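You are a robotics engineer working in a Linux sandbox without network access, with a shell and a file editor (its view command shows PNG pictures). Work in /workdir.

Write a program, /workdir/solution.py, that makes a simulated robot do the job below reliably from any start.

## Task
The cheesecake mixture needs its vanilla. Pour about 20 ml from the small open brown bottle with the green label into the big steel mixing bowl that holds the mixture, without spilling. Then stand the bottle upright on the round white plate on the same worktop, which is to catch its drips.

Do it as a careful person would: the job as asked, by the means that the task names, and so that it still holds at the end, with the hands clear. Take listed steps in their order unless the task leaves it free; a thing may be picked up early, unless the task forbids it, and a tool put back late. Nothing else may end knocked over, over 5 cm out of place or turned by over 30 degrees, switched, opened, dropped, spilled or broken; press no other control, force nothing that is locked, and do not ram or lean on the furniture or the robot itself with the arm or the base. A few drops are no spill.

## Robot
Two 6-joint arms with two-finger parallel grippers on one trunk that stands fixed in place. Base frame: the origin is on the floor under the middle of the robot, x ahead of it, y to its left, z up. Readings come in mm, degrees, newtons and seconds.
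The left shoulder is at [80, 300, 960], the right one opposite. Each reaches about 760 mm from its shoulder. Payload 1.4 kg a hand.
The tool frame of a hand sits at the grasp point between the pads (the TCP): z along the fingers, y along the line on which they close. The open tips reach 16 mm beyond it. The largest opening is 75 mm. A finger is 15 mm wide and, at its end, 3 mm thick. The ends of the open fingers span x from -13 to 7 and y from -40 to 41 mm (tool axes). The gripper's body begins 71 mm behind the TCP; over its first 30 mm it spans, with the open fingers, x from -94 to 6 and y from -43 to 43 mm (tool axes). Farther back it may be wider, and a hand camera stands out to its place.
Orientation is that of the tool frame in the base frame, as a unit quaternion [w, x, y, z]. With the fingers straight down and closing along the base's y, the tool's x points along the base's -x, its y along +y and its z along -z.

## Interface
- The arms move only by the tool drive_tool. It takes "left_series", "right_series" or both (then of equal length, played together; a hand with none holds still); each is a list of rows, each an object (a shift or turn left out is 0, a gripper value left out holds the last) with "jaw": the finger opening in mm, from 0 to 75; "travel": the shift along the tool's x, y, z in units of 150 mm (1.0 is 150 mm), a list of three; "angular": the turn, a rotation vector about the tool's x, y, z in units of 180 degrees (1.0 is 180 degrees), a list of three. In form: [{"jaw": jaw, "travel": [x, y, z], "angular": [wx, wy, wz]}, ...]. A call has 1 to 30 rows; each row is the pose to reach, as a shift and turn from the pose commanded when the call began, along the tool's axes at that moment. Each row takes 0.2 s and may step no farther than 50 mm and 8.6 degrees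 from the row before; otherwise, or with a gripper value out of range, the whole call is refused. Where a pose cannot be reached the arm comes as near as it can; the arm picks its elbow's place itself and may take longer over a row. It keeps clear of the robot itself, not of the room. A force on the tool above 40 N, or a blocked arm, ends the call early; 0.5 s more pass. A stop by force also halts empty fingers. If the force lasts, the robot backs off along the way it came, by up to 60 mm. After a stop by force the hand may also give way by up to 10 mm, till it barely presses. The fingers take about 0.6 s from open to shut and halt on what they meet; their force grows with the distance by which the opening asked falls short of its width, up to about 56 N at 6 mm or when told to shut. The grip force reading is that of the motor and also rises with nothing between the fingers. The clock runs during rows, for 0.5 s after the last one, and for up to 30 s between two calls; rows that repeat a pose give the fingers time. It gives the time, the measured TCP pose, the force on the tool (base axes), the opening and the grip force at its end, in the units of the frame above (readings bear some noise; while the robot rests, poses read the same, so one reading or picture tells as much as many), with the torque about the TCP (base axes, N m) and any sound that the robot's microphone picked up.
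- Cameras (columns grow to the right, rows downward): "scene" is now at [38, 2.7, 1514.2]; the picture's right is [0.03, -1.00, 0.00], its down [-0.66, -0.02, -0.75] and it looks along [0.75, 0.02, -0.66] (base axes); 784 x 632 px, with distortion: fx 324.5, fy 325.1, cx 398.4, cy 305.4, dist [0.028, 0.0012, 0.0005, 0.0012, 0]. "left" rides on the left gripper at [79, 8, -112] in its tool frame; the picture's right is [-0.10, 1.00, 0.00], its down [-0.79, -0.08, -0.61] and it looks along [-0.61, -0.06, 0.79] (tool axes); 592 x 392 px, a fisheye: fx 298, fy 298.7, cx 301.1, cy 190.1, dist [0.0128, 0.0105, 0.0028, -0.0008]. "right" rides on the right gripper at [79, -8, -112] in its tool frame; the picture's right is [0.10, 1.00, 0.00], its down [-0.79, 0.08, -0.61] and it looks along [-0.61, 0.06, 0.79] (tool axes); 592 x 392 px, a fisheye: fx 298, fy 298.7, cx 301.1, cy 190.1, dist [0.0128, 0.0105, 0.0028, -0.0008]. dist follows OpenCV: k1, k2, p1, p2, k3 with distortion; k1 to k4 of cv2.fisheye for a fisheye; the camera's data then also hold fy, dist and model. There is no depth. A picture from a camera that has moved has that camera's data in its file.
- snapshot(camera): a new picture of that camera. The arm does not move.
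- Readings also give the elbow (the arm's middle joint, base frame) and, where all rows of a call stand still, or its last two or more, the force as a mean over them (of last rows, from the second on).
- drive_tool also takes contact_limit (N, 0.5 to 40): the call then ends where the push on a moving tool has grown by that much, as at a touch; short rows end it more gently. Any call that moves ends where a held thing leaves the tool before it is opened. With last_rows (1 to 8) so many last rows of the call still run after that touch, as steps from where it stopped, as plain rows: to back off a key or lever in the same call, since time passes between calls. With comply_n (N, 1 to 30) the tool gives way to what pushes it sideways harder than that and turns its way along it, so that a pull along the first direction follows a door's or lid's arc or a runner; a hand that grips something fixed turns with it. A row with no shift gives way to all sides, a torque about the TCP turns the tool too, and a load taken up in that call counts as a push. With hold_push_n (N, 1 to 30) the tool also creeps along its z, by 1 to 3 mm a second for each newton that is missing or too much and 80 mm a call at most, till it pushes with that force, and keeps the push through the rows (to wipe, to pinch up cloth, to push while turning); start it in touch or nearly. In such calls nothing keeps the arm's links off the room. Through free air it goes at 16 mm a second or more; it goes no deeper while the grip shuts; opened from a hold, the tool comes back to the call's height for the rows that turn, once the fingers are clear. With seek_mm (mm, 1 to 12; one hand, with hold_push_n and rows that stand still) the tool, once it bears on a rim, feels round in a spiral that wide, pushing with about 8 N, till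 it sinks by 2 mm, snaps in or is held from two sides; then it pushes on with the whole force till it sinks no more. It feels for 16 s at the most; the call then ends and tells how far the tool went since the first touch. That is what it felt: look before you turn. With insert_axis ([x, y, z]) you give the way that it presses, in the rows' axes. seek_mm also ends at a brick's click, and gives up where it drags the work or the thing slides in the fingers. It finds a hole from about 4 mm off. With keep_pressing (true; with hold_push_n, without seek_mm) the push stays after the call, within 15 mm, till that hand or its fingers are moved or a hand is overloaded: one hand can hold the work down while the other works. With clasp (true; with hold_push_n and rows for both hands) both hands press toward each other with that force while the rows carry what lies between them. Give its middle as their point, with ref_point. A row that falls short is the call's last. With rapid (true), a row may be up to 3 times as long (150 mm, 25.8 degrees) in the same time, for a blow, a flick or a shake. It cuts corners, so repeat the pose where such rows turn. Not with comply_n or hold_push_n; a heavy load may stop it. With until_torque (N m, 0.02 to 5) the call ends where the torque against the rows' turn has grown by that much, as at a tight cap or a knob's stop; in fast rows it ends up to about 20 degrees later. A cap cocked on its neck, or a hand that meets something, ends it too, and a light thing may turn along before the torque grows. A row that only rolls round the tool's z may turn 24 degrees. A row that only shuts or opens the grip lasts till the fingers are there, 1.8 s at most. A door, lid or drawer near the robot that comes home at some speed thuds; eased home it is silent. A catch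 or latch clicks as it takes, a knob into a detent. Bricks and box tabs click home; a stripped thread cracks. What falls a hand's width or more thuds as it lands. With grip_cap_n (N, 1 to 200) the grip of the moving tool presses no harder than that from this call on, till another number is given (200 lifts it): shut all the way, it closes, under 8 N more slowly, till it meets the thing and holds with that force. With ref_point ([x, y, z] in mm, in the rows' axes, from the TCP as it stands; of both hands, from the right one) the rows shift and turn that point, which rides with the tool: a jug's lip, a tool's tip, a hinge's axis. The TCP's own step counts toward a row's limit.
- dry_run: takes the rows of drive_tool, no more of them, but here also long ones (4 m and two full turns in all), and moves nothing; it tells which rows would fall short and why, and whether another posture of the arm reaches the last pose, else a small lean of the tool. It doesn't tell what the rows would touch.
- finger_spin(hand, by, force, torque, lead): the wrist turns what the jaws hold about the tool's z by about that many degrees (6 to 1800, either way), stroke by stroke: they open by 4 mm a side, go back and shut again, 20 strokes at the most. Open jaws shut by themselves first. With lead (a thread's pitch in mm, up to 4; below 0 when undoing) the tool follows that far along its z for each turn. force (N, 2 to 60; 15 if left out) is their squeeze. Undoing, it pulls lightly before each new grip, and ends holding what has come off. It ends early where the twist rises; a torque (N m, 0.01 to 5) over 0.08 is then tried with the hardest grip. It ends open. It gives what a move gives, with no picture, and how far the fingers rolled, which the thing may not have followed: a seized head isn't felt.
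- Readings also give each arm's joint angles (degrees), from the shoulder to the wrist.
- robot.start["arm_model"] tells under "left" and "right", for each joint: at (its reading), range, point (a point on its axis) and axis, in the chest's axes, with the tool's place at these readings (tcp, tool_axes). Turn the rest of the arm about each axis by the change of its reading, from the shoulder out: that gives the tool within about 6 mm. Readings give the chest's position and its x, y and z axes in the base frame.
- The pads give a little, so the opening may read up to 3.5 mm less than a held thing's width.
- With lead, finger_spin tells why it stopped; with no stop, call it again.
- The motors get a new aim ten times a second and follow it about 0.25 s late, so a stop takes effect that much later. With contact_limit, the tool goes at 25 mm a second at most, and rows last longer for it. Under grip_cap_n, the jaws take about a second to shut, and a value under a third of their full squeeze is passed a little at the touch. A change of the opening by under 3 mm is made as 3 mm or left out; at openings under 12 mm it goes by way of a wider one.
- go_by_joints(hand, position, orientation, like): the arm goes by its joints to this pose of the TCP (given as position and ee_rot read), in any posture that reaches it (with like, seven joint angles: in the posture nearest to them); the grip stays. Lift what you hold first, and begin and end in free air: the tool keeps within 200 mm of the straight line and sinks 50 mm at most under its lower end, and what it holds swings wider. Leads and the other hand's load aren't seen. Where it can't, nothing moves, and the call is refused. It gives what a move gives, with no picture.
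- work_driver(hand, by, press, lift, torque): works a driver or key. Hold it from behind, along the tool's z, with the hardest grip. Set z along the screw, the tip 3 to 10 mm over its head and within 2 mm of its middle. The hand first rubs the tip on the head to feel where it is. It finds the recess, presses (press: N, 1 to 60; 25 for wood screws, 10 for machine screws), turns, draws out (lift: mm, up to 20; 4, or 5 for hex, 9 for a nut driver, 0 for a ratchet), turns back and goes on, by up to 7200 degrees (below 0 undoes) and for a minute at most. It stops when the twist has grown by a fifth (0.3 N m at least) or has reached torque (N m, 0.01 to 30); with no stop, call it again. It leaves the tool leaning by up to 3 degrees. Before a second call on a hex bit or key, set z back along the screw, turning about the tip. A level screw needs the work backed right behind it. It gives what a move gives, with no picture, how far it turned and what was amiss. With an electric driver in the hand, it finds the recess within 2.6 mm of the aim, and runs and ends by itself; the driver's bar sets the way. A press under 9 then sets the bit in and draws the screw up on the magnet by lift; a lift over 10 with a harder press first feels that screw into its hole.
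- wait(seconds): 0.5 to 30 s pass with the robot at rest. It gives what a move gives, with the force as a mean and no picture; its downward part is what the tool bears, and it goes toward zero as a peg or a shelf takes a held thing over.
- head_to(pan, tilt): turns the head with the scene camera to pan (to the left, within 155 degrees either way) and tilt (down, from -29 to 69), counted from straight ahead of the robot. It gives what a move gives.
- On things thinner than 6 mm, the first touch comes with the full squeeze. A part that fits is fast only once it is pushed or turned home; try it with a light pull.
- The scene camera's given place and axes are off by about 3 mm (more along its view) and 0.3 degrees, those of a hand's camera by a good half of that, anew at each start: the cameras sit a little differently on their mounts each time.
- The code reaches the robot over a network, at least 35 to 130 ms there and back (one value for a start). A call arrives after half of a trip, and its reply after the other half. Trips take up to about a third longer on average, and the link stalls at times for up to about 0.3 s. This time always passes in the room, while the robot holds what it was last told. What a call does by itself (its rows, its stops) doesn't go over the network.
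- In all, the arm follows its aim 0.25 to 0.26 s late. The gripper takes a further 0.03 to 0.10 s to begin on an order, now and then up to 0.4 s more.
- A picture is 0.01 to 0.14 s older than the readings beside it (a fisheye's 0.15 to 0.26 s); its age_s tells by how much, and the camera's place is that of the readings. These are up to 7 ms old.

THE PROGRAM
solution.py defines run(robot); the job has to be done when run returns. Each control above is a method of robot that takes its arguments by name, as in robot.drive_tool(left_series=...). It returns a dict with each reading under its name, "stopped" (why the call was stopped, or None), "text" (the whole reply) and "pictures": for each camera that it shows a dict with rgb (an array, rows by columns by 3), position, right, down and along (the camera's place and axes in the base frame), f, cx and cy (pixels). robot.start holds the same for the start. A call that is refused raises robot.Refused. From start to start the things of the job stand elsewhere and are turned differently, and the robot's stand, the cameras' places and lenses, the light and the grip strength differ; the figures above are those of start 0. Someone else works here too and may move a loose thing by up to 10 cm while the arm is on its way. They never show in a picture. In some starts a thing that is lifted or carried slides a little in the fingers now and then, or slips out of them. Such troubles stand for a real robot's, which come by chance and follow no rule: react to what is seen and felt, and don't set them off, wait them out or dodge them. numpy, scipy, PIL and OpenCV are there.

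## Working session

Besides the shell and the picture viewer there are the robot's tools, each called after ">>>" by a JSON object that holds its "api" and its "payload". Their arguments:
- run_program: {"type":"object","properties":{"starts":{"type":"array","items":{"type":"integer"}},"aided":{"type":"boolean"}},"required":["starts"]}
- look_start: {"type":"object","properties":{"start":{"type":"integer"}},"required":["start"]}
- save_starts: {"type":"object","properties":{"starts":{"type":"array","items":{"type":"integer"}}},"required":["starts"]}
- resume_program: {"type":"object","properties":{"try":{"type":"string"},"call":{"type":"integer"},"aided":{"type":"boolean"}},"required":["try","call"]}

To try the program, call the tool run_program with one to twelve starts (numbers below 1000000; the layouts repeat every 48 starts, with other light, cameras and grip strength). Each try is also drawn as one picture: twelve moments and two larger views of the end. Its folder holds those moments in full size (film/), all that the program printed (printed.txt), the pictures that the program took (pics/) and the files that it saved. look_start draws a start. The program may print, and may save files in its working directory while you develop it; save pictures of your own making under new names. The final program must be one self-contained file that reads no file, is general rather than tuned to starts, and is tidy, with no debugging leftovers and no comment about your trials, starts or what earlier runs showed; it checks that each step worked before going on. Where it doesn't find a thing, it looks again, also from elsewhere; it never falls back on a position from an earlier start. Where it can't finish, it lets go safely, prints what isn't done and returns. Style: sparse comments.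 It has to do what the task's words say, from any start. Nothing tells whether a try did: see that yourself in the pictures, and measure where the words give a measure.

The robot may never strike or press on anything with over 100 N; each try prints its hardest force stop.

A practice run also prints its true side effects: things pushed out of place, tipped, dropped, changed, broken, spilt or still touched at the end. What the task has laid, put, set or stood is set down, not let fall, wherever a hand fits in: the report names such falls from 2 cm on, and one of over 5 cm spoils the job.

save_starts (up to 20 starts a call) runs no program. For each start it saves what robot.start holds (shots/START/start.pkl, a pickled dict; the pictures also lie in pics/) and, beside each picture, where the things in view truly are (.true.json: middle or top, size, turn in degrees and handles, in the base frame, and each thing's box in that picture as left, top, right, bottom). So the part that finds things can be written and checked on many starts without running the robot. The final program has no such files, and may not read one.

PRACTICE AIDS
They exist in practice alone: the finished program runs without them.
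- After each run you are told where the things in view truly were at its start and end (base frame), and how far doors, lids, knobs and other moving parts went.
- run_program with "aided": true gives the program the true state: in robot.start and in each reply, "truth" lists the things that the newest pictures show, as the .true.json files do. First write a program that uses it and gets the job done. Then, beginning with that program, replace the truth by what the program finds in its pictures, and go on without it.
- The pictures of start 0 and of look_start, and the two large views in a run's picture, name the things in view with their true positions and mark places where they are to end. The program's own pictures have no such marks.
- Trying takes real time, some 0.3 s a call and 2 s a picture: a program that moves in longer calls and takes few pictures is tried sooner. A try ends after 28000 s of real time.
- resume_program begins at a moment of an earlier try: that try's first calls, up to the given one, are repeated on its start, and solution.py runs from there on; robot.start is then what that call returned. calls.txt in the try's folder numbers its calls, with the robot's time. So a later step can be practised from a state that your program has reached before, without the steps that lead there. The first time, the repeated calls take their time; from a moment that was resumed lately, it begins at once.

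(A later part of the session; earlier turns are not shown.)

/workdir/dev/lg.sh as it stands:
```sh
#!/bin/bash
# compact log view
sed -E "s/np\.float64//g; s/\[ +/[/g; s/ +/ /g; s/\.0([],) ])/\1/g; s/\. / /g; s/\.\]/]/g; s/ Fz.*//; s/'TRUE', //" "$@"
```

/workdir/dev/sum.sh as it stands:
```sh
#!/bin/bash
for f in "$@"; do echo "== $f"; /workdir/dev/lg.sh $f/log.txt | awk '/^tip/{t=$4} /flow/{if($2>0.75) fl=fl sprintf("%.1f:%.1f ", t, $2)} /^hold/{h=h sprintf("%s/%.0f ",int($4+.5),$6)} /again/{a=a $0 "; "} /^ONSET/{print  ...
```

```bash
cd /workdir && cat dev/base.py dev/job.py
```

```text
import numpy as np
import cv2
from scipy.spatial.transform import Rotation as Rot

UP = np.array([0.0, 0.0, 1.0])


class Failed(Exception):
    pass


class Lost(Exception):
    pass


def unit(v):
    return np.asarray(v, float) / np.linalg.norm(v, axis=-1, keepdims=True)


def flat(v):
    return np.array([v[0], v[1], 0.0])


def heading(deg):
    return np.array([np.cos(np.radians(deg)), np.sin(np.radians(deg)), 0.0])


def bearing(v):
    return np.degrees(np.arctan2(v[1], v[0]))


def turn(vector):
    return Rot.from_rotvec(vector).as_matrix()


def turn_of(R):
    return Rot.from_matrix(R).as_rotvec()


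def turn_between(a, b):
    normal = np.cross(unit(a), unit(b))
    return turn(normal / np.sinc(angle_between(a, b) / 180))


def angle_between(a, b):
    return np.degrees(np.arccos(np.clip(unit(a) @ unit(b), -1, 1)))


def grip_frame(axis, to_hand, pitch):
    """Tool axes for a side grip on something with this axis, the fingers pitched toward its foot."""
    to_hand = unit(to_hand - (to_hand @ axis) * axis)
    c, s = np.cos(np.radians(pitch)), np.sin(np.radians(pitch))
    x, z = s * to_hand - c * axis, -c * to_hand - s * axis
    return np.array([x, np.cross(z, x), z]).T


class Arm:
    JOINTS = [0, 1, 3, 4, 5, 6]

    def __init__(self, start, name):
        m, j = start['arm_model'][name], self.JOINTS
        chest, axes = np.array(start['chest position']), np.array(start['chest axes'])
        self.at, self.range = np.array(m['at'])[j], np.array(m['range'])[j]
        self.points = np.array(m['point'])[j] @ axes + chest
        self.axes = unit(np.array(m['axis'])[j] @ axes)
        self.tcp = np.array(m['tcp']) @ axes + chest
        self.R = Rot.from_matrix((np.array(m['tool_axes']) @ axes).T).as_matrix()
        self.shoulder = np.r_[self.points[0, :2], self.points[1, 2]]

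    def forward(self, q):
        R, t, points, axes = np.eye(3), np.zeros(3), [], []
        for p, a, angle in zip(self.points, self.axes, np.radians(q - self.at)):
            points.append(R @ p + t)
            axes.append(R @ a)
            step = cv2.Rodrigues(a * angle)[0]
            t, R = t + R @ (p - step @ p), R @ step
        return R @ self.tcp + t, R @ self.R, np.array(points), np.array(axes)

    def solve(self, p, R, q, bend):
        low, high = self.range[:, 0] + 3, self.range[:, 1] - 3
        low[2] = bend
        q = np.clip(q, low, high)
        for _ in range(30):
            at, frame, points, axes = self.forward(q)
            miss = np.r_[p - at, 200 * cv2.Rodrigues(R @ frame.T)[0].ravel()]
            if np.linalg.norm(miss) < 0.5:
                return q
            J = np.vstack([np.cross(axes, at - points).T, 200 * axes.T])
            step = np.degrees(np.linalg.solve(J.T @ J + 25 * np.eye(6), J.T @ miss))
            q = np.clip(q + step * min(1, 20 / np.abs(step).max()), low, high)
        return None


class Hand:
    def __init__(self, robot, name, pitch, height, short):
        self.robot, self.name = robot, name
        self.pitch, self.height, self.short = pitch, height, short
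        self.arm = Arm(robot.start, name)
        self.read(robot.start)
        self.aim_p, self.aim_R = self.p, self.R
        self.jaw = float(np.clip(round(self.gap), 0, 75))
        self.held = None
        ahead = unit([1, -np.sign(self.arm.shoulder[1]) * 0.15, 0])
        self.rest = flat(self.arm.shoulder) + 245 * ahead + 990 * UP, grip_frame(UP, -ahead, 66)

    def read(self, reply):
        self.p = np.array(reply[self.name + '_position'], float)
        w, x, y, z = reply[self.name + '_ee_rot']
        self.R = Rot.from_quat([x, y, z, w]).as_matrix()
        self.q = np.array(reply[self.name + '_joint angles'])[Arm.JOINTS]
        self.gap, self.time = reply[self.name + '_finger_gap'], reply['time']
        self.last = reply  #DEV

    def reaches(self, p, R, bend=30):
        return any(self.arm.solve(p, R, q, bend) is not None for q in (self.q, self.arm.at))

    def within_reach(self, p, R, bend=35):
        inward = unit(flat(self.arm.shoulder - p))
        for d in range(0, 300, 10):
            if self.reaches(p + d * inward, R, bend):
                return p + d * inward
        raise Failed(f'the {self.name} arm cannot reach a pose on its way')

    def series(self, poses):
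        rows = [{'jaw': self.jaw,
                 'travel': (self.aim_R.T @ (p - self.aim_p) / 150).tolist(),
                 'angular': (turn_of(self.aim_R.T @ R) / np.pi).tolist()} for p, R in poses]
        return {self.name + '_series': rows}

    def play(self, poses, **options):
        lead, twist = self.aim_p - self.p, self.aim_R @ self.R.T
        reply = self.robot.drive_tool(**self.series(poses), **options)
        self.read(reply)
        odd = [l for l in reply['text'].split('\n') if not l.startswith(('left', 'right', 'time', 'chest', 'head')) or 'short' in l]  #DEV
        if odd: log('ODD', odd)  #DEV
        if reply['stopped']:
            self.aim_p, self.aim_R = self.p, self.R
        elif 'out of reach' in reply['text']:
            self.aim_p, self.aim_R = self.p + lead, twist @ self.R
        else:
            self.aim_p, self.aim_R = poses[-1]
        if self.held and not 42 < self.gap < 54:
            raise Lost('the bottle slipped from the fingers')
        if reply['stopped']:
            raise Failed(f'the {self.name} arm was stopped: {reply["stopped"]}')
        return 'out of reach' not in reply['text']

    def command(self, p, R, mm=30, deg=6):
        p0, R0 = self.aim_p, self.aim_R
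        w = turn_of(R @ R0.T)
        n = int(np.ceil(max(1, np.linalg.norm(p - p0) / mm, np.degrees(np.linalg.norm(w)) / deg)))
        poses = [(p0 + (p - p0) * k / n, turn(w * k / n) @ R0) for k in range(1, n + 1)]
        return all(self.play(poses[i:i + 30]) for i in range(0, n, 30))

    def shift(self, by, **pace):
        return self.command(self.aim_p + by, self.aim_R, **pace)

    def go(self, p, R, tries=1, near=4, **pace):
        """Bring the read pose to p, R; the command leads it by the sag and friction seen so far."""
        for attempt in range(tries):
            if attempt and np.linalg.norm(p - self.p) < near and np.linalg.norm(turn_of(R @ self.R.T)) < 0.025:
                break
            self.command(p + self.aim_p - self.p, self.aim_R @ self.R.T @ R, **pace)

    def bottle(self):
        return self.p + self.R @ self.held[0], self.R @ self.held[1]

    def set_jaw(self, jaw, rows=3):
        self.jaw = float(jaw)
        self.play([(self.aim_p, self.aim_R)] * rows)


POUR_BEARING, LIP_OFFSET, POUR_Z = 110.0, np.array([-35.0, -62.0, 0.0]), RIM_Z + 105.0
DOSE, CARRY = 20.0, 45.0
HEAD_POSES = [(0, 42), (15, 48), (-15, 48), (0, 32)]


def capacity(tilt):
    """The millilitres that stay in the bottle at a tilt."""
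    return 65.5 * np.exp((84 - tilt) / 11.6)


def tilt_for(volume):
    return 84 - 11.6 * np.log(max(volume, 12) / 65.5)


class Job:
    def __init__(self, robot):
        self.robot = robot
        # The pouring grip is flat and shallow, so that the lower finger stays out of the stream.
        self.left = Hand(robot, 'left', pitch=21.5, height=62, short=7)
        self.right = Hand(robot, 'right', pitch=26, height=58, short=3)
        self.poured, self.free_spot, self.trail = False, None, []

    def picture(self, camera):
        reply = self.robot.snapshot(camera=camera)
        self.truth = {t['name']: t for t in reply.get('truth', [])}  #DEV
        return reply['pictures'][camera]

    def view(self, camera):
        return View(self.picture(camera))

    def locate(self, finder, least, name, view):
        for pose in [None] + HEAD_POSES:
            if pose:
                self.robot.head_to(pan=pose[0], tilt=pose[1])
                view = self.view('scene')
            place, score = finder(view)
            log('locate', name, pose, None if place is None else place.round(), round(score, 2))  #DEV
            if score > least:
                return place
        raise Failed(f'the {name} was not found')

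    def survey(self):
        view = self.view('scene')
        self.bowl = self.locate(find_bowl, 0.6, 'bowl', view)
        self.plate = self.locate(find_plate, 0.38, 'plate', view)
        spot = self.locate(find_standing_bottle, 0.5, 'bottle', view)
        if np.linalg.norm(flat(spot - self.plate)) < PLATE_R:
            spot = self.locate(lambda v: find_standing_bottle(v, PLATE_WELL_Z), 0.5, 'bottle', view)
        return spot

    def approach_direction(self, hand, spot):
        straight = bearing(spot - hand.arm.shoulder)
        to_bowl = flat(self.bowl - spot)
        if np.linalg.norm(to_bowl) < BOWL_R + 110:
            straight += np.clip(bearing(to_bowl) - straight, -25, 25)
        return heading(straight)

    def serves(self, hand, spot, above):
        ahead = self.approach_direction(hand, spot)
        return hand.reaches(spot + (hand.height + above) * UP - hand.short * ahead, grip_frame(UP, -ahead, hand.pitch))

    def take(self, hand, spot):
        ahead, base, axis = self.approach_direction(hand, spot), spot, UP
        stages = [(135, 105, 48), (100, 40, 30), (60, 10, hand.pitch), (hand.short, 0, hand.pitch)]
        stage = 0
        for _ in range(14):
            back, above, pitch = stages[stage]
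            R = grip_frame(axis, -ahead, pitch)
            p = base + (hand.height + above) * axis - back * ahead
            if stage == 0:
                p = hand.within_reach(p, R)
            hand.go(p, R, mm=30 if stage < 2 else 14)
            seen, seen_axis, score = spot_bottle(self.view(hand.name), base, axis)
            show(hand, f'take {stage} seen {(seen - base).round(1)} {np.degrees(seen_axis[:2]).round(1)} {score:.2f}')  #DEV
            if score < LIKELY or np.linalg.norm(flat(seen - spot)) > 45:
                raise Lost('the bottle is no longer where it stood')
            base, axis = seen, seen_axis
            miss = grip_frame(axis, -ahead, 0).T @ (base + hand.height * axis - hand.short * ahead - hand.p)
            slant = angle_between(hand.R[:, 2], -axis) - (90 - hand.pitch)
            if stage < 3:
                stage += 1
            elif np.all(np.abs(miss) < [4, 5, 3]) and abs(slant) < 2:
                break
        else:
            raise Lost('the fingers could not be lined up with the bottle')
        log('miss', miss.round(1), round(slant, 1))  #DEV
        hand.set_jaw(0)
        show(hand, f'shut {hand.last[hand.name + "_finger_force"]}')  #DEV
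        if not 42 < hand.gap < 54:
            raise Lost('the fingers missed the bottle')
        hand.held = hand.R.T @ (base - hand.p), hand.R.T @ axis
        self.check_hold(hand)
        base, hand.vertical = hand.bottle()
        hand.offset = np.clip(base - spot, [-12, -12, -20], [12, 12, 45])
        hand.roll_error = turn_between(hand.held[1], hand.R.T @ UP)
        log('offset', hand.offset.round(), 'vertical', np.degrees(hand.vertical[:2]).round(1))  #DEV

    def check_hold(self, hand):
        base, axis, score = fit_bottle(self.view(hand.name), *hand.bottle(), 24, 0.08)
        if score > LIKELY:
            hand.held = hand.R.T @ (base - hand.p), hand.R.T @ axis
        log('hold', round(score, 2), 'h', (-hand.held[0] @ hand.held[1]).round(1), 'pitch', np.degrees(np.arcsin(-hand.held[1][2])).round(1), 'lip', (hand.held[0] + BOTTLE_H * hand.held[1]).round(1), 'read', (hand.bottle()[0] + 62 * hand.bottle()[1]).round(), tr(self))  #DEV
        return score > LIKELY

    def lift(self, hand):
        p, R = hand.p, hand.R
        hand.shift(45 * UP + 6 * unit(flat(R[:, 2])), mm=12)
        hand.go(hand.within_reach(p + CARRY * UP, R, 25), R, 2, 5, mm=12)
        show(hand, 'lift')  #DEV
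        self.check_hold(hand)

    def let_go(self, hand):
        hand.held = None
        if hand.jaw < 75:
            hand.set_jaw(75)
        back = -unit(flat(hand.R[:, 2]))
        hand.shift(45 * back + 14 * UP, mm=15)
        show(hand, 'backed')  #DEV
        if np.linalg.norm(flat(hand.p - hand.arm.shoulder)) > 380 and hand.p[2] < WORKTOP + 150:
            R = grip_frame(UP, back, 48)
            hand.go(hand.within_reach(hand.p + 85 * back + 95 * UP, R), R)
        hand.go(*hand.rest)

    def pour_pose(self, tilt, raised, back=0.0, z=POUR_Z):
        """The left hand's pose with the lip over the bowl or so far short of it, the wrist raised by an angle."""
        hand, toward, t, e = self.left, heading(POUR_BEARING), np.radians(tilt), np.radians(raised)
        axis, top = UP * np.cos(t) + toward * np.sin(t), UP * np.sin(t) - toward * np.cos(t)
        base, held_axis = hand.held
        R = grip_frame(axis, heading(POUR_BEARING + 90) * np.cos(e) + top * np.sin(e), hand.pitch)
        R = turn_between(R @ hand.roll_error @ held_axis, axis) @ R
        lip = self.bowl + LIP_OFFSET + flat(hand.offset) - back * toward
        p = lip - R @ (base + BOTTLE_H * held_axis)
        return np.r_[p[:2], z + 1.4 * hand.offset[2]], R

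    def tilt(self):
        return angle_between(self.left.R @ self.left.roll_error @ self.left.held[1], UP)

    def carry_to_bowl(self):
        """The open bottle rises upright over its free spot and is tilted only above the rim."""
        hand = self.left
        p, R = self.standing_pose(hand, self.free_spot, RIM_Z + 30 - WORKTOP)
        self.trail = [(hand.within_reach(p, R), R)]
        hand.go(*self.trail[0], mm=20, deg=4)
        show(hand, 'high')  #DEV
        self.check_hold(hand)
        log('bowl again', *[np.round(x, 2) for x in find_bowl(self.view('scene'))], self.bowl.round())  #DEV
        raised = next((e for e in (22, 18, 14, 10, 5) if hand.reaches(*self.pour_pose(68, e), 47)), 0)
        p, R = self.pour_pose(55, raised / 2, 70)
        self.trail.append((hand.within_reach(p, R), R))
        hand.go(*self.trail[1], mm=22, deg=5)
        show(hand, 'way')  #DEV
        self.check_hold(hand)
        hand.go(*self.pour_pose(68, raised), 3, 6, mm=15, deg=3)
        show(hand, f'over {raised} tilt {self.tilt():.1f}')  #DEV
        self.check_hold(hand)  #DEV

    def tip(self, by, pace=3):
        """Turn the bottle about its lip and let the arm settle."""
        hand = self.left
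        lip = hand.aim_p + hand.aim_R @ (hand.held[0] + BOTTLE_H * hand.held[1])
        n = int(np.ceil(abs(by) / pace))
        turns = [turn(heading(POUR_BEARING + 90) * np.radians(by) * min(k / n, 1)) for k in range(1, n + 5)]
        if not hand.play([(lip + Q @ (hand.aim_p - lip), Q @ hand.aim_R) for Q in turns]):
            raise Failed('the bottle cannot be tilted far enough')
        log(f'tip {by:.2f} -> {self.tilt():.2f} read {angle_between(hand.bottle()[1], UP):.2f} t {hand.time}', tr2(hand))  #DEV

    def watch(self):
        pictures = []
        for _ in range(14):
            pictures.append(self.picture('left'))
            if len(pictures) >= 5 and np.ptp([p['position'] for p in pictures[-8:]], axis=0).max() < 0.35:
                break
        return pictures[-5:]

    def flow(self, pictures, up):
        base, axis = self.left.bottle()
        return flicker(pictures, base + BOTTLE_H * axis, up, heading(POUR_BEARING))

    def gauge(self):
        """While nothing runs yet: the true vertical, the error of the read tilt and the pictures' own flicker."""
        ups, errors, calm = [], [], []
        for tilt in (71, 72.5, 74, 75.5, 77):
            self.tip(tilt - self.tilt() - np.median(errors or [0]))
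            pictures = self.watch()
            view = View(pictures[-1])
            _, axis, score = fit_bottle(view, *self.left.bottle(), 12, 0.08)
            up, support = find_vertical(view)
            log('  tilt error', round(angle_between(axis, up) - self.tilt(), 2), round(score, 2), round(support), np.degrees(up[:2]).round(1))  #DEV
            if score > LIKELY and support > 400:
                ups.append(up)
                errors.append(angle_between(axis, up) - self.tilt())
            calm.append(self.flow(pictures, np.median(ups or [UP], 0))[0])
        return np.median(ups or [UP], 0), np.median(errors or [0]), max(2.3, np.median(calm))

    def pour(self):
        up, error, calm = self.gauge()
        tilts, wet = [self.tilt()], [False]
        while sum(wet[-4:]) < 2:
            if self.tilt() + error > 94:
                raise Failed('nothing was seen to run from the bottle')
            self.tip(1.0 if self.tilt() + error < 79 else 0.55)
            inside, outside = self.flow(self.watch(), up)
            tilts.append(self.tilt())
            wet.append(inside > max(2.2 * calm, 2.4 + 2 * outside))
            log('  flow', round(inside / max(2.2 * calm, 2.4 + 2 * outside), 2), 'of', 5, round(inside, 1), round(outside, 1), round(calm, 1))  #DEV
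        self.poured = True
        first = wet.index(True, -4)
        onset = np.mean(tilts[first - 1:first + 1]) + error
        goal = tilt_for(capacity(onset) - DOSE) - error
        log('ONSET', round(onset - error, 2), 'error', round(error, 2), 'fill', round(capacity(onset), 1))  #DEV
        for _ in range(9):
            if goal - self.tilt() < 0.2:
                break
            self.tip(min(1.2, goal - self.tilt()))
        self.left.read(self.robot.wait(seconds=6))
        log('END', round(self.tilt(), 2), 'goal', round(goal, 2), 'left', round(capacity(self.tilt() + error), 1), self.left.time)  #DEV
        self.tip(66 - self.tilt(), 5)
        self.robot.wait(seconds=2)

    def carry_back(self):
        while self.trail:
            self.left.go(*self.trail.pop(), mm=22, deg=5)
            show(self.left, 'back')  #DEV

    def plate_spot(self, hand):
        inward = unit(flat(hand.arm.shoulder - self.plate))
        return next((s for s in (self.plate + d * inward for d in (0, 8, 16)) if self.serves(hand, s, 45)), None)

    def relay_spot(self):
        """A place for both hands, at or near the one where the bottle stood."""
        ways = [unit(flat(thing - self.free_spot)) for thing in (self.plate, self.bowl)]
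        for spot in (self.free_spot + d * way for d in range(0, 200, 15) for way in ways):
            if np.linalg.norm(flat(spot - self.plate)) > PLATE_R + 50 \
                    and np.linalg.norm(flat(spot - self.bowl)) > BOWL_R + 45 \
                    and self.serves(self.left, spot, 45) and self.serves(self.right, spot, 45):
                return spot
        raise Failed('there is no place that both hands reach')

    def standing_pose(self, hand, spot, above):
        """The pose that holds the bottle upright so far over a spot."""
        ahead = self.approach_direction(hand, spot)
        upright = unit(hand.vertical + 0.02 * ahead)
        R = grip_frame(upright, -ahead, hand.pitch)
        R = turn_between(R @ hand.held[1], upright) @ R
        return spot + hand.offset + above * UP - R @ hand.held[0], R

    def hover(self, hand, spot):
        """Come down to carrying height first, then travel low and slowly."""
        start = np.r_[(hand.bottle()[0] - hand.offset)[:2], WORKTOP]
        if hand.bottle()[0][2] - hand.offset[2] > WORKTOP + CARRY + 25:
            hand.go(*self.standing_pose(hand, self.free_spot, CARRY), mm=20, deg=4)
            start = self.free_spot
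        for via in np.linspace(start, np.r_[spot[:2], WORKTOP], 2 + int(np.linalg.norm(spot - start) / 90))[1:]:
            p, R = self.standing_pose(hand, via, CARRY)
            hand.go(hand.within_reach(p, R, 25), R, mm=14, deg=4)
            show(hand, f'via {tr2(hand)}')  #DEV

    def set_down(self, hand, spot):
        self.hover(hand, spot)
        self.check_hold(hand)
        log('plate again', *[np.round(x, 2) for x in find_plate(self.view('scene'))], self.plate.round())  #DEV
        top = hand.p[2]
        hand.go(*self.standing_pose(hand, spot, 22), mm=12, deg=3)
        heights = [hand.p[2]] * 2
        for _ in range(24):
            hand.shift(-5 * UP)
            heights.append(hand.p[2])
            borne = hand.p[2] - hand.aim_p[2]
            log(f'down {hand.bottle()[0][2] - hand.offset[2] - spot[2]:.1f} borne {borne:.1f}', tr2(hand))  #DEV
            if borne > 25 or (borne > 1 and heights[-3] - heights[-1] < 4 and top - heights[-1] > 15 and len(heights) > 3):
                return
        raise Failed('the bottle met no support')

    def move_bottle(self, spot):
        wanted = self.left if not self.poured or self.plate_spot(self.right) is None else self.right
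        other = self.right if wanted is self.left else self.left
        hand = wanted if self.serves(wanted, spot, 15) else other
        if not self.serves(hand, spot, 0):
            raise Failed('the bottle is out of reach')
        self.working = hand
        self.take(hand, spot)
        if spot[2] == WORKTOP:
            self.free_spot = spot
        self.lift(hand)
        if not self.poured and hand is self.left:
            self.carry_to_bowl()
            self.pour()
            self.carry_back()
            after_pour(self)  #DEV
        goal = self.plate_spot(hand) if self.poured else None
        self.set_down(hand, self.relay_spot() if goal is None else goal)

    def run(self):
        for hand in (self.left, self.right):
            hand.go(*hand.rest)
        for _ in range(10):
            spot = self.survey()
            if self.poured and np.linalg.norm(flat(spot - self.plate)) < 45:
                return
            try:
                self.move_bottle(spot)
            except Lost as trouble:
                print(f'{trouble}; looking again')
                show(self.working, f'LOST {trouble} {tr2(self.working)}')  #DEV
                self.working.held = None
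                self.trail = self.trail if len(self.trail) > 1 else []
                self.carry_back()
            self.let_go(self.working)
        raise Failed('the bottle kept getting away')


def run(robot):
    try:  #DEV
        Job(robot).run()
    except Failed as e: print('FAILED', e); log('FAILED', e)  #DEV
    except Stop: pass  #DEV
```

```bash
cd /workdir && cat dev/vis.py && cat dev/devlog.py dev/build.py dev/x_dump.py
```

```text
WORKTOP = 900.0
BOTTLE_R, BOTTLE_H, STRIPES, STRIPE_W = 24.3, 124.0, (10.6, 62.2), 4.4
BOWL_R, RIM_W, RIM_Z = 142.0, 12.0, WORKTOP + 141.0
PLATE_R, PLATE_RIM_Z, PLATE_WELL_Z = 99.0, WORKTOP + 19.0, WORKTOP + 9.0
SURE, LIKELY = 0.95, 0.78


class View:
    def __init__(self, picture):
        self.cam = picture
        self.eye = np.array(picture['position'], float)
        self.axes = np.array([picture['right'], picture['down'], picture['along']], float)
        self.rgb = picture['rgb'].astype(np.float32)
        self.log = np.log(cv2.GaussianBlur(self.rgb, (0, 0), 0.6) + 10)

    def project(self, points):
        c, k = self.cam, self.cam['dist']
        x, y, z = np.moveaxis((points - self.eye) @ self.axes.T, -1, 0)
        if c['model'] == 'fisheye':
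            r = np.hypot(x, y) + 1e-9
            t = np.arctan2(r, z)
            s = t * np.polyval([k[3], k[2], k[1], k[0], 1], t * t) / r
            x, y = x * s, y * s
        else:
            z = np.maximum(z, 0.2 * np.hypot(x, y) + 1e-6)
            a, b = x / z, y / z
            r2 = a * a + b * b
            s = np.polyval([k[4], k[1], k[0], 1], r2)
            x = a * s + 2 * k[2] * a * b + k[3] * (r2 + 2 * a * a)
            y = b * s + k[2] * (r2 + 2 * b * b) + 2 * k[3] * a * b
        return np.stack([c['cx'] + c['f'] * x, c['cy'] + c['fy'] * y], -1)

    def ray(self, pixels):
        c = self.cam
        K = np.array([[c['f'], 0, c['cx']], [0, c['fy'], c['cy']], [0, 0, 1]])
        undo = cv2.fisheye.undistortPoints if c['model'] == 'fisheye' else cv2.undistortPoints
        xy = undo(np.reshape(pixels, (-1, 1, 2)).astype(float), K, np.array(c['dist'], float))
        return unit(xy.reshape(np.shape(pixels)) @ self.axes[:2] + self.axes[2])

    def sample(self, image, points):
        uv = self.project(points).astype(np.float32).reshape(len(points), -1, 2)
        out = cv2.remap(image, uv[..., 0], uv[..., 1], cv2.INTER_LINEAR, borderMode=cv2.BORDER_REPLICATE)
        return out.reshape(points.shape[:-1] + image.shape[2:])

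    def pixel_mm(self, point):
        return np.linalg.norm(point - self.eye) / self.cam['f']

    def green(self):
        r, g, b = np.moveaxis(self.log, -1, 0)
        return np.clip(np.minimum(g - r, 1.5 * (g - b) + 0.25) / 0.3, 0, 1)


def climb(score, start, spread, rounds=14, count=250):
    rng = np.random.default_rng(0)
    best, cov = np.array(start, float), np.diag(np.square(spread, dtype=float))
    for _ in range(rounds):
        tries = rng.multivariate_normal(best, cov, count)
        tries[0] = best
        values = score(tries)
        top = np.argsort(-values)[:count // 10]
        best, cov = tries[top[0]], 0.4 * cov + 0.6 * np.cov(tries[top].T)
    return best, values[top[0]]


def lattice(*ranges):
    return np.stack(np.meshgrid(*ranges, indexing='ij'), -1).reshape(-1, len(ranges))


def label_score(view, green, middle, axis, reach):
    """How well bottles with these label middles and axes fit: both stripes, the outline and the green."""
    base = middle - np.mean(STRIPES) * axis
    side = unit(np.cross(axis, view.eye - middle))
    front = np.cross(side, axis)

    def surface(angles, heights, radius):
        ring = np.cos(angles)[..., None] * front[:, None] + np.sin(angles)[..., None] * side[:, None]
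        return (base[:, None] + radius * ring)[:, :, None] + np.asarray(heights)[:, None] * axis[:, None, None]

    around = np.radians(np.linspace(-66, 66, 15))[None]
    offsets = np.array([-1, -1, 1, 1]) * STRIPE_W / 2 + np.array([-1, 1, -1, 1]) * np.minimum(reach, [9, 2, 2, 9])
    red = view.sample(view.log, surface(around, np.add.outer(STRIPES, offsets).ravel(), BOTTLE_R))[..., 0]
    red = red.reshape(len(middle), -1, 2, 4)
    rise, fall = red[..., 1] - red[..., 0], red[..., 2] - red[..., 3]
    stripes = np.tanh(0.35 * (rise + fall) + 0.6 * np.minimum(rise, fall)).mean(1)

    limb = np.arccos(BOTTLE_R / np.linalg.norm(np.cross(axis, view.eye - middle), axis=1))[:, None] * [-1, 1]
    heights = np.linspace(6, 68, 16)
    step = view.sample(view.log, surface(limb, heights, BOTTLE_R - reach)) \
        - view.sample(view.log, surface(limb, heights, BOTTLE_R + reach))
    outline = np.tanh(np.linalg.norm(step, axis=-1)).mean((1, 2))

    heights = np.linspace(16, 57, 6)
    colour = view.sample(green, surface(around, heights, BOTTLE_R)).mean((1, 2)) \
        - view.sample(green, surface(limb, heights, BOTTLE_R + 2 + 2 * reach)).mean((1, 2))
    return 0.3 * stripes.sum(1) + 0.4 * stripes.min(1) + 0.6 * outline + 0.5 * np.minimum(colour, 0.35)


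def green_patches(green, least):
    mask = cv2.morphologyEx((green > 0.7).astype(np.uint8), cv2.MORPH_CLOSE, np.ones((3, 3), np.uint8))
    _, _, stats, centres = cv2.connectedComponentsWithStats(mask)
    order = 1 + np.argsort(-stats[1:, cv2.CC_STAT_AREA])
    return [(centres[i], stats[i, cv2.CC_STAT_HEIGHT]) for i in order[:12] if stats[i, cv2.CC_STAT_AREA] >= least]


def within_work_area(p):
    return 300 < p[0] < 900 and abs(p[1]) < 450


def find_standing_bottle(view, floor=WORKTOP):
    green, height = view.green(), floor + np.mean(STRIPES)
    found, most = None, 0.0
    for pixel, _ in green_patches(green, 8):
        ray = view.ray(pixel)
        guess = view.eye + ray * (height - view.eye[2]) / min(ray[2], -0.05)
        if not within_work_area(guess):
            continue

        def score(xy):
            middle = np.c_[xy, np.full(len(xy), height)]
            return label_score(view, green, middle, np.tile(UP, (len(xy), 1)), view.pixel_mm(guess))

        grid = guess[:2] + lattice(np.arange(-40, 70, 2.0), np.arange(-36, 37, 2.0))
        xy, value = climb(score, grid[np.argmax(score(grid))], [2, 2], 5, 100)
        if value > most:
            found, most = np.r_[xy, floor], value
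    return found, most


def fit_bottle(view, base, axis, leeway=45, nearer=0.2):
    """The bottle's base and axis near a guess, in the frame that the camera's readings give."""
    green = view.green()
    middle = base + np.mean(STRIPES) * axis
    distance = np.linalg.norm(middle - view.eye)
    depth = (middle - view.eye) / distance
    side = unit(np.cross(axis, depth))
    frame = np.array([side, np.cross(depth, side), depth])

    def pose(x):
        at = view.eye + (middle - view.eye + x[:, :2] @ frame[:2]) * (1 + x[:, 2:3] / distance)
        return at, unit(axis + np.radians(x[:, 3:]) @ [side, np.cross(axis, side)])

    def score(reach):
        reach = max(reach, view.pixel_mm(middle))
        return lambda x: label_score(view, green, *pose(x), reach) - 0.0004 * np.square(x[:, 3:]).sum(1)

    span = np.arange(-leeway, leeway + 1, 3.0)
    grid = lattice(span, span, np.linspace(-nearer, nearer, 7) * distance, [0], [0])
    values = np.concatenate([score(3.0)(part) for part in np.array_split(grid, 1 + len(grid) // 2000)])
    fits = [climb(score(2.0), grid[i], [3, 2, 0.04 * distance, 4, 3], 6, 200) for i in np.argsort(-values)[:4]]
    x = max(fits, key=lambda fit: fit[1])[0]
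    x, value = climb(score(0.9), x, [1, 1, 0.015 * distance, 1.5, 2])
    at, axis = pose(x[None])
    return at[0] - np.mean(STRIPES) * axis[0], axis[0], value


def spot_bottle(view, base, axis):
    """The upright bottle in a hand camera's view: near the guess, else at any green patch."""
    best = fit_bottle(view, base, axis)
    for pixel, rows in green_patches(view.green(), 120)[:4]:
        if best[2] > SURE:
            break
        middle = view.eye + view.ray(pixel) * (STRIPES[1] - STRIPES[0] - STRIPE_W) * view.cam['f'] / rows
        if np.linalg.norm(middle - base) < 200:
            fit = fit_bottle(view, middle - np.mean(STRIPES) * axis, axis, 30, 0.3)
            best = max(best, fit, key=lambda f: f[2])
    return best


def circle(centres, radius, z, count=72):
    a = np.linspace(0, 2 * np.pi, count, endpoint=False)
    return np.c_[centres, np.full(len(centres), z)][:, None] + radius * np.c_[np.cos(a), np.sin(a), 0 * a]


def find_circle(score, step, z):
    grid = lattice(np.arange(400, 900, step), np.arange(-450, 450, step))
    values = np.concatenate([score(part, step) for part in np.array_split(grid, 1 + len(grid) // 4000)])
    fits = [climb(lambda xy: score(xy, 3.0), grid[i], [step, step], 6, 100) for i in np.argsort(-values)[:5]]
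    xy, value = max(fits, key=lambda fit: fit[1])
    return np.r_[xy, z], value


def find_plate(view):
    grey = view.log.min(-1)

    def score(xy, reach):
        inner = view.sample(grey, circle(xy, PLATE_R - reach - 1, PLATE_RIM_Z))
        outer = view.sample(grey, circle(xy, PLATE_R + reach + 1, PLATE_RIM_Z))
        well = view.sample(grey, circle(xy, PLATE_R * 0.6, PLATE_RIM_Z))
        return np.tanh(0.7 * np.minimum(inner - outer, well - outer + 0.3)).mean(1)

    return find_circle(score, 6.0, PLATE_WELL_Z)


def find_bowl(view):
    grey = view.log.mean(-1)
    warm = np.clip(view.log[..., 1] - view.log[..., 2], -0.1, 0.15)

    def score(xy, reach):
        at = lambda image, radius: view.sample(image, circle(xy, radius, RIM_Z))
        outer = np.tanh(2 * np.linalg.norm(at(view.log, BOWL_R - reach) - at(view.log, BOWL_R + reach), axis=-1))
        lighter = np.tanh(at(grey, BOWL_R - RIM_W - 12) - at(grey, BOWL_R + reach + 4))
        mixture = at(warm, 0.4 * BOWL_R) + at(warm, 0.75 * BOWL_R)
        return (0.6 * outer + 0.4 * lighter + mixture).mean(1)

    return find_circle(score, 5.0, RIM_Z)


def find_vertical(view):
    """The direction that the room's upright edges share, in the frame that the camera's readings give."""
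    grey = cv2.createCLAHE(3.0, (4, 4)).apply(view.rgb[..., 2].astype(np.uint8))
    ends = view.ray(cv2.createLineSegmentDetector().detect(grey)[0].reshape(-1, 2, 2))
    normals = np.cross(ends[:, 0], ends[:, 1])
    pixels = np.linalg.norm(normals, axis=1) * view.cam['f']
    normals, pixels = unit(normals[pixels > 18]), pixels[pixels > 18]

    def score(leans):
        off = np.degrees(unit(np.c_[np.radians(leans), np.ones(len(leans))]) @ normals.T)
        return np.exp(-np.square(off)) @ pixels

    grid = lattice(np.arange(-9, 9.1, 0.5), np.arange(-9, 9.1, 0.5))
    lean, support = climb(score, grid[np.argmax(score(grid))], [0.4, 0.4], 5, 100)
    return unit(np.r_[np.radians(lean), 1]), support


def flicker(pictures, lip, up, toward):
    """How strongly streaks come and go in a resting camera's pictures: under the lip, and well away from there."""
    frames = np.array([p['rgb'] for p in pictures], np.float32)
    typical = np.median(frames, 0)
    lit = ((typical > 40) & (typical < 210)).all(-1)
    gains = frames[:, lit].sum(1) / typical[lit].sum(0)
    frames = np.minimum(frames / gains[:, None, None], 250 / gains.max(0)).mean(-1)

    corners = View(pictures[0]).project(lip + np.array([[-70, -32], [-200, -45], [-200, 50], [-70, 32]]) @ [up, toward])
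    band = cv2.fillConvexPoly(np.zeros(lit.shape, np.uint8), corners.astype(np.int32), 1)
    away = cv2.dilate(band, np.ones((301, 141), np.uint8)) > cv2.dilate(band, np.ones((61, 61), np.uint8))
    fall = unit(corners[1] + corners[2] - corners[0] - corners[3])
    y, x = np.mgrid[-7:8, -7:8]
    along, across = x * fall[0] + y * fall[1], y * fall[0] - x * fall[1]
    thin, wide = (np.exp(-0.5 * (along / 2.2) ** 2 - 0.5 * (across / width) ** 2) for width in (0.9, 3.0))
    streaks = np.array([cv2.filter2D(frame, -1, thin / thin.sum() - wide / wide.sum()) for frame in frames])

    typical = np.median(streaks, 0)
    excess = np.abs(streaks - typical) - 0.15 * (cv2.dilate(typical, None) - cv2.erode(typical, None))
    peaks = np.array([e == cv2.dilate(e, np.ones((5, 5), np.uint8)) for e in excess])
    inside, outside = (np.sort(excess[peaks & mask])[::-1] for mask in (band > 0, away))
    return inside[2:12].mean(), outside[15:30].mean()


def log(*a):
    with open('log.txt', 'a') as f: print(*a, file=f)

def show(h, tag):
    e = np.degrees(turn_of(h.R @ h.aim_R.T))
    log(tag, '| t', h.time, 'p', h.p.round(0), 'err', (h.p - h.aim_p).round(0), e.round(1), 'q', h.q.round(0), 'gap', h.gap, 'Fz', h.last[h.name + '_force'][2])

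def tr(job):
    t = job.truth.get('vanilla extract bottle')
    return 'TRUE', t and (t['centre'], t['tilt'], t['foot_top_z'])

def tr2(h):
    t = [x for x in h.last.get('truth', []) if 'extract' in x['name']]
    return t and (t[0]['centre'], t[0]['tilt'], t[0]['foot_top_z'][0])

class Stop(Exception):
    pass

def after_pour(job):
    pass

def dump(job):
    hand = job.left
    R = grip_frame(unit(heading(60) - 0.4 * UP), heading(150), 21)
    p = np.array([job.bowl[0] - 90, job.bowl[1] - 300, 1010.])
    hand.go(p + 30 * UP, hand.R); hand.go(p, R, deg=8)
    job.robot.wait(seconds=25)
    log('dumped', tr2(hand), hand.p.round())
    raise Stop
import sys,re
mode=sys.argv[1]
s=''.join(open(f'/workdir/dev/{f}.py').read() for f in ('base','vis','job'))
if mode=='final':
    s='\n'.join(l for l in s.split('\n') if not l.endswith('#DEV'))
else:
    s+=open('/workdir/dev/devlog.py').read()+''.join('\n'+open(f).read() for f in sys.argv[2:])
open('/workdir/solution.py','w').write(s)
compile(s,'solution.py','exec')
after_pour = dump
```

```bash
cd /workdir && ls runs | grep 015; dev/sum.sh runs/015_start*
```

```text
015_start31
015_start4
015_start43
015_start5
015_start56
015_start6
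015_start7
015_start8
== runs/015_start31
 78.1:0.8 84.4:1.7 84.9:2.9 ONSET 84.03 error 0.54 fill 62.4
 END 88.51 goal 88.52 left 42.4 77.6
 61/24 61/24 61/24 61/23 63/28 62/31 58/24 58/26 59/26 
 bowl again [494.92 -176.42 1041 ] 0.39 [680 272 1041]; plate again [691.16 -221.93 909 ] 0.64 [691 -222 909]; plate again [690.39 -221.5 909 ] 0.55 [691 -222 909]; 
== runs/015_start4
 ODD ['stopped in row 5 (left hand): the held thing left the tool; the commanded pose is now the measured one']
 LOST the bottle slipped from the fingers ([568,90,962],0,900) | t 20.2 p [556 72 1117] gap 0
 86.9:1.4 87.4:1.3 ONSET 86.66 error -0.09 fill 52.5
 END 92.39 goal 92.22 left 32 121.3
 ODD ['stopped in row 7 (right hand): the held thing left the tool; the commanded pose is now the measured one']
 LOST the bottle slipped from the fingers ([605,45,963],4,899) | t 170.5 p [609 36 1010] gap 21.5
 65/22 65/24 64/23 65/23 64/22 65/24 65/24 65/24 55/29 55/28 59/23 80/27 80/28 
 bowl again [586.08 352.35 1041 ] 0.55 [688 270 1041]; plate again [683.37 -107.22 909 ] 0.65 [683 -107 909]; plate again [682.08 -107.22 909 ] 0.52 [683 -107 909]; 
== runs/015_start43
 83.4:1.1 84.0:1.6 ONSET 83.14 error -0.97 fill 76.7
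 END 87.04 goal 86.65 left 54.8 77.7
 ODD ['right hand out of reach,approached as far as the arm can: row 4 (row 4: the arm is stretched; short by 5 mm and 0 degrees)']
 66/19 66/20 77/19 73/20 74/21 74/24 60/27 60/27 60/28 
 bowl again [686.71 270.39 1041 ] 0.46 [687 271 1041]; plate again [706.25 -242.98 909 ] 0.74 [706 -243 909]; plate again [705.57 -242.86 909 ] 0.58 [706 -243 909]; 
== runs/015_start5
 90.4:3.3 91.3:1.3 ONSET 90.24 error -2.08 fill 45.8
 END 97.02 goal 96.9 left 25.5 94.3
 ODD ['heard: thud','stopped in row 4 (left hand): the held thing left the tool; the commanded pose is now the measured one']
 LOST the bottle slipped from the fingers ([691,-61,925],90,891) | t 101.8 p [652 60 1170] gap 0
 FAILED the bottle was not found
 60/21 76/23 76/23 81/29 83/29 
 bowl again [514.68 -248.9 1041 ] 0.51 [648 235 1041]; 
== runs/015_start56
 83.5:2.3 84.2:2.1 ONSET 83.29 error 0.03 fill 69.4
 END 87.56 goal 87.23 left 48.1 77.7
 65/22 70/23 71/20 81/22 80/24 82/24 56/25 55/26 55/26 
 bowl again [495.69 412.63 1041 ] 0.38 [641 235 1041]; plate again [634.61 -229.76 909 ] 0.72 [635 -230 909]; plate again [632.49 -226.82 909 ] 0.45 [635 -230 909]; 
== runs/015_start6
 85.2:1.8 85.6:1.1 ONSET 84.74 error -0.52 fill 64.2
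 END 89.6 goal 89.07 left 42.3 77.8
 63/23 63/22 62/22 63/23 63/23 63/24 
 bowl again [518.13 400.08 1041 ] 0.49 [649 296 1041]; plate again [618.76 -149.32 909 ] 0.51 [620 -149 909]; 
== runs/015_start7
 83.0:1.4 83.6:1.2 ONSET 82.67 error 3.83 fill 52.8
 END 88.36 goal 88.19 left 32.3 97.4
 ODD ['stopped in row 4 (right hand): the held thing left the tool; the commanded pose is now the measured one']
 LOST the bottle slipped from the fingers ([570,29,962],0,900) | t 145.8 p [575 28 996] gap 22
 61/23 61/22 61/23 61/21 62/22 62/22 57/27 58/26 57/26 59/28 
 bowl again [519.95 -235.25 1041 ] 0.51 [689 267 1041]; plate again [682.54 -226.42 909 ] 0.69 [683 -226 909]; plate again [681.4 -225.67 909 ] 0.56 [683 -226 909]; 
== runs/015_start8
 ODD ['stopped in row 5 (left hand): the held thing left the tool; the commanded pose is now the measured one']
 LOST the bottle slipped from the fingers ([537,-56,962],0,900) | t 20.7 p [536 -50 1121] gap 0
 84.2:1.2 84.7:1.3 ONSET 83.88 error -0.91 fill 71.6
 END 87.81 goal 87.68 left 51 96.0
 60/23 85/25 60/23 60/23 62/22 62/22 62/22 62/22 57/25 57/24 56/26 
 bowl again [501.98 412.26 1041 ] 0.45 [648 230 1041]; plate again [639.9 -232.98 909 ] 0.72 [640 -233 909]; plate again [638.59 -231.62 909 ] 0.5 [640 -233 909]; 
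```

```bash
cd /workdir && dev/lg.sh runs/015_start5/log.txt | grep -v '^tip\|flow' | cut -c1-230; ls runs/015_start5 runs/015_start5/film; cat runs/015_start5/calls.txt | tail -20 | cut -c1-200
```

```text
locate bowl None [648 235 1041] 0.96
locate plate None [629 -224 909] 0.71
locate bottle None [470 -81 900] 0.79
take 0 seen [3.7 -10.7 3.9] [1.1 2 ] 1.22 | t 6.6 p [369 16 1068] err [-3 4 -3] [0.5 0.3 0.4] q [43 5 86 46 90 -0] gap 75.1
take 1 seen [0.7 0 3.8] [1.1 2.1] 1.40 | t 8.3 p [405 -25 1016] err [-0 -1 8] [-0 -0.9 -0.1] q [43 4 113 2 88 1] gap 75.1
take 2 seen [-0.9 0.9 0.5] [1.2 2.4] 1.41 | t 10 p [430 -48 978] err [-3 -2 6] [0 -0.3 -0.3] q [43 12 118 -19 89 2] gap 75.1
take 3 seen [-1.7 1.2 0.2] [1.5 2.1] 1.45 | t 11.7 p [469 -83 967] err [-3 -1 2] [0 -0.2 -0.4] q [42 23 106 -19 89 2] gap 75.1
miss [-3.8 -0.3 -0.3] 0.4
shut 56.9 | t 13.4 p [470 -83 968] err [-3 -1 3] [-0.2 -0.3 -0.4] q [42 23 106 -19 89 2] gap 48.3
hold 1.38 h 59.6 pitch 21.3 lip [-61.8 -1.6 -18.8] read [473 -86 970] (([471, -82, 962], 0, [900, 1024]))
offset [3 -7 8] vertical [0.3 1.4]
lift | t 16.1 p [472 -82 1014] err [-3 2 -23] [2.3 2.5 -0.1] q [42 20 99 -8 89 2] gap 47.3
hold 1.35 h 76.4 pitch 23.3 lip [-45.8 1.1 -13.9] read [476 -86 1000] (([473, -81, 991], 3, [928, 1055]))
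high | t 18.6 p [470 -83 1165] err [-2 2 -14] [1.3 2 0.2] q [43 23 59 31 90 1] gap 47.3
hold 1.35 h 76 pitch 23.4 lip [-46.4 1.3 -13.6] read [475 -87 1151] (([472, -83, 1143], 2, [1080, 1205]))
bowl again [514.68 -248.9 1041 ] 0.51 [648 235 1041]
way | t 24.1 p [649 57 1161] err [-3 -1 -11] [1.9 2.1 -0.8] q [27 44 31 40 120 73] gap 44.5
hold 1.19 h 81 pitch 29.4 lip [-37 -0.3 -21.9] read [655 44 1149] (([651, 39, 1142], 50, [1079, 1204]))
over 22 tilt 68 | t 27.7 p [633 131 1152] err [1 -2 -31] [2 4.2 0 ] q [16 28 57 34 102 89] gap 44.2
hold 1.16 h 83 pitch 28.6 lip [-35.7 2 -20.1] read [639 112 1145] (([635, 107, 1139], 68, [1085, 1193]))
 tilt error -1.57 1.17 1964 [-1 2.4]
 tilt error -1.86 1.21 1892 [-1 2.4]
 tilt error -2.31 1.21 1875 [-0.9 2.4]
 tilt error -2.08 1.22 1879 [-0.8 2.5]
 tilt error -2.31 1.21 1862 [-0.7 2.5]
ONSET 90.24 error -2.08 fill 45.8
END 97.02 goal 96.9 left 25.5 94.3
ODD ['heard: thud', 'stopped in row 4 (left hand): the held thing left the tool; the commanded pose is now the measured one']
LOST the bottle slipped from the fingers ([691, -61, 925], 90, 891) | t 101.8 p [652 60 1170] err [0 0 0] [0 0 0] q [26 43 32 38 121 74] gap 0
backed | t 105.1 p [609 56 1179] err [2 1 -5] [0.6 0.8 -0.3] q [29 31 50 34 123 74] gap 74.5
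locate bowl None [648 234 1041] 0.96
locate plate None [629 -224 909] 0.71
locate bottle None [661 -49 900] 0.49
locate bottle (0, 42) [661 -49 900] 0.48
locate bottle (15, 48) [696 -54 900] 0.47
locate bottle (-15, 48) [661 -50 900] 0.48
locate bottle (0, 32) [662 -49 900] 0.5
FAILED the bottle was not found
runs/015_start5:
calls.txt
film
film.png
log.txt
pics
printed.txt
solution.py

runs/015_start5/film:
00_0s.png
01_8s.png
02_19s.png
03_29s.png
04_43s.png
05_55s.png
06_73s.png
07_85s.png
08_100s.png
09_109s.png
10_114s.png
11_115s.png
176 83.1 s drive_tool
177 84.7 s drive_tool
178 86.2 s drive_tool
179 87.8 s drive_tool
180 94.3 s wait
181 97.1 s drive_tool
182 99.7 s wait
183 101.8 s drive_tool
184 103.7 s drive_tool
185 105.1 s drive_tool
186 108.6 s drive_tool
187 108.7 s snapshot
188 110.5 s head_to
189 110.6 s snapshot
190 111.9 s head_to
191 112.0 s snapshot
192 113.4 s head_to
193 113.5 s snapshot
194 114.8 s head_to
195 114.9 s snapshot
```

```bash
cd /workdir && ls runs/015_start5/pics | head -20; ls runs/015_start5/pics | grep png | tail -12; cat runs/015_start5/printed.txt | tail -5; cat dev/grid.py
```

```text
000_left.json
000_left.png
000_right.json
000_right.png
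000_scene.json
000_scene.png
003_scene.json
003_scene.png
005_left.json
005_left.png
008_left.json
008_left.png
010_left.json
010_left.png
012_left.json
012_left.png
015_left.json
015_left.png
018_left.json
018_left.png
179_left.png
180_left.png
183_left.png
184_left.png
185_left.png
186_left.png
187_left.png
204_scene.png
206_scene.png
208_scene.png
210_scene.png
212_scene.png
the bottle slipped from the fingers; looking again
FAILED the bottle was not found
import sys, cv2, numpy as np, glob
# grid.py out cols scale rot files...
out=sys.argv[1]; cols=int(sys.argv[2]); sc=float(sys.argv[3]); crop=sys.argv[4]
ims=[]
for f in sys.argv[5:]:
    im=cv2.imread(f)
    if crop!='-':
        x0,y0,x1,y1=map(int,crop.split(',')); im=im[y0:y1,x0:x1]
    im=cv2.resize(im,None,fx=sc,fy=sc,interpolation=cv2.INTER_CUBIC if sc>1 else cv2.INTER_AREA)
    cv2.putText(im,f.split('/')[-1][:-4],(3,14),0,0.5,(0,255,255),1)
    ims.append(im)
h=max(i.shape[0] for i in ims); w=max(i.shape[1] for i in ims)
ims=[np.pad(i,((0,h-i.shape[0]),(0,w-i.shape[1]),(0,0))) for i in ims]
while len(ims)%cols: ims.append(ims[0]*0)
cv2.imwrite(out,np.vstack([np.hstack(ims[i:i+cols]) for i in range(0,len(ims),cols)]))
```

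View /workdir/runs/015_start5/film.png

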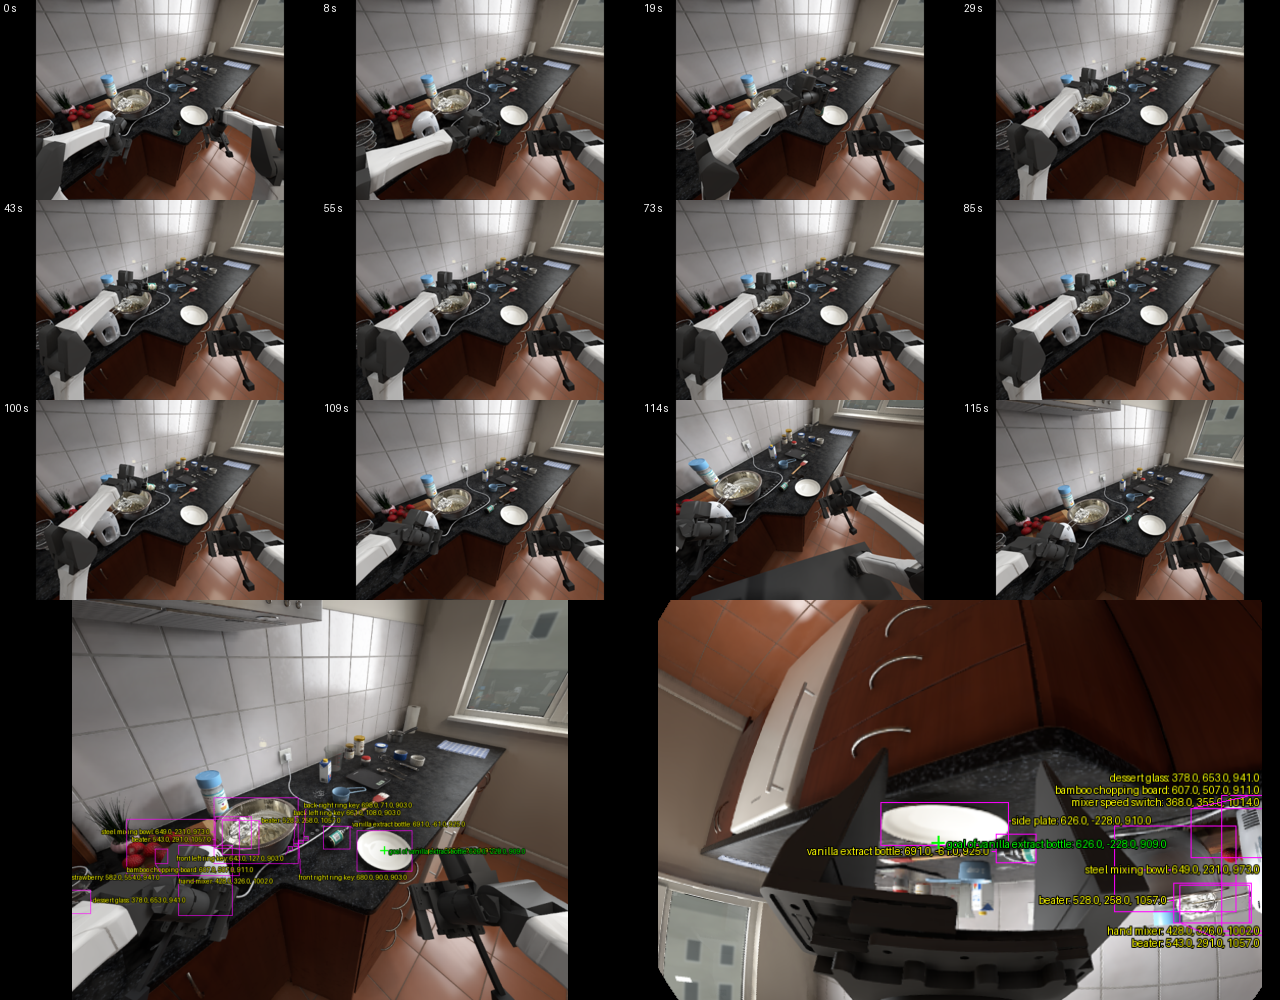

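```bash
cd /workdir && ls runs/015_start5/pics | grep left.png | tr '\n' ' '; P=runs/015_start5/pics; python3 dev/grid.py dev/z.png 3 0.72 - $P/015_left.png $P/018_left.png $(ls $P/*_left.png | sed -n '8,10p') $P/187_left.png
```

```text
000_left.png 005_left.png 008_left.png 010_left.png 012_left.png 015_left.png 018_left.png 021_left.png 025_left.png 028_left.png 031_left.png 032_left.png 033_left.png 034_left.png 035_left.png 037_left.png 038_left.png 039_left.png 040_left.png 041_left.png 043_left.png 044_left.png 045_left.png 046_left.png 047_left.png 050_left.png 051_left.png 052_left.png 053_left.png 054_left.png 056_left.png 057_left.png 058_left.png 059_left.png 060_left.png 062_left.png 063_left.png 064_left.png 065_left.png 066_left.png 069_left.png 070_left.png 071_left.png 072_left.png 073_left.png 075_left.png 076_left.png 077_left.png 078_left.png 079_left.png 081_left.png 082_left.png 083_left.png 084_left.png 085_left.png 088_left.png 089_left.png 090_left.png 091_left.png 092_left.png 094_left.png 095_left.png 096_left.png 097_left.png 098_left.png 100_left.png 101_left.png 102_left.png 103_left.png 104_left.png 107_left.png 108_left.png 109_left.png 110_left.png 111_left.png 113_left.png 114_left.png 115_left.png 116_left.png 117_left.png 119_left.png 120_left.png 121_left.png 122_left.png 123_left.png 126_left.png 127_left.png 128_left.png 129_left.png 130_left.png 132_left.png 133_left.png 134_left.png 135_left.png 136_left.png 138_left.png 139_left.png 140_left.png 141_left.png 142_left.png 145_left.png 146_left.png 147_left.png 148_left.png 149_left.png 151_left.png 152_left.png 153_left.png 154_left.png 155_left.png 157_left.png 158_left.png 159_left.png 160_left.png 161_left.png 164_left.png 165_left.png 166_left.png 167_left.png 168_left.png 170_left.png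 171_left.png 172_left.png 173_left.png 174_left.png 176_left.png 177_left.png 178_left.png 179_left.png 180_left.png 183_left.png 184_left.png 185_left.png 186_left.png 187_left.png 
```

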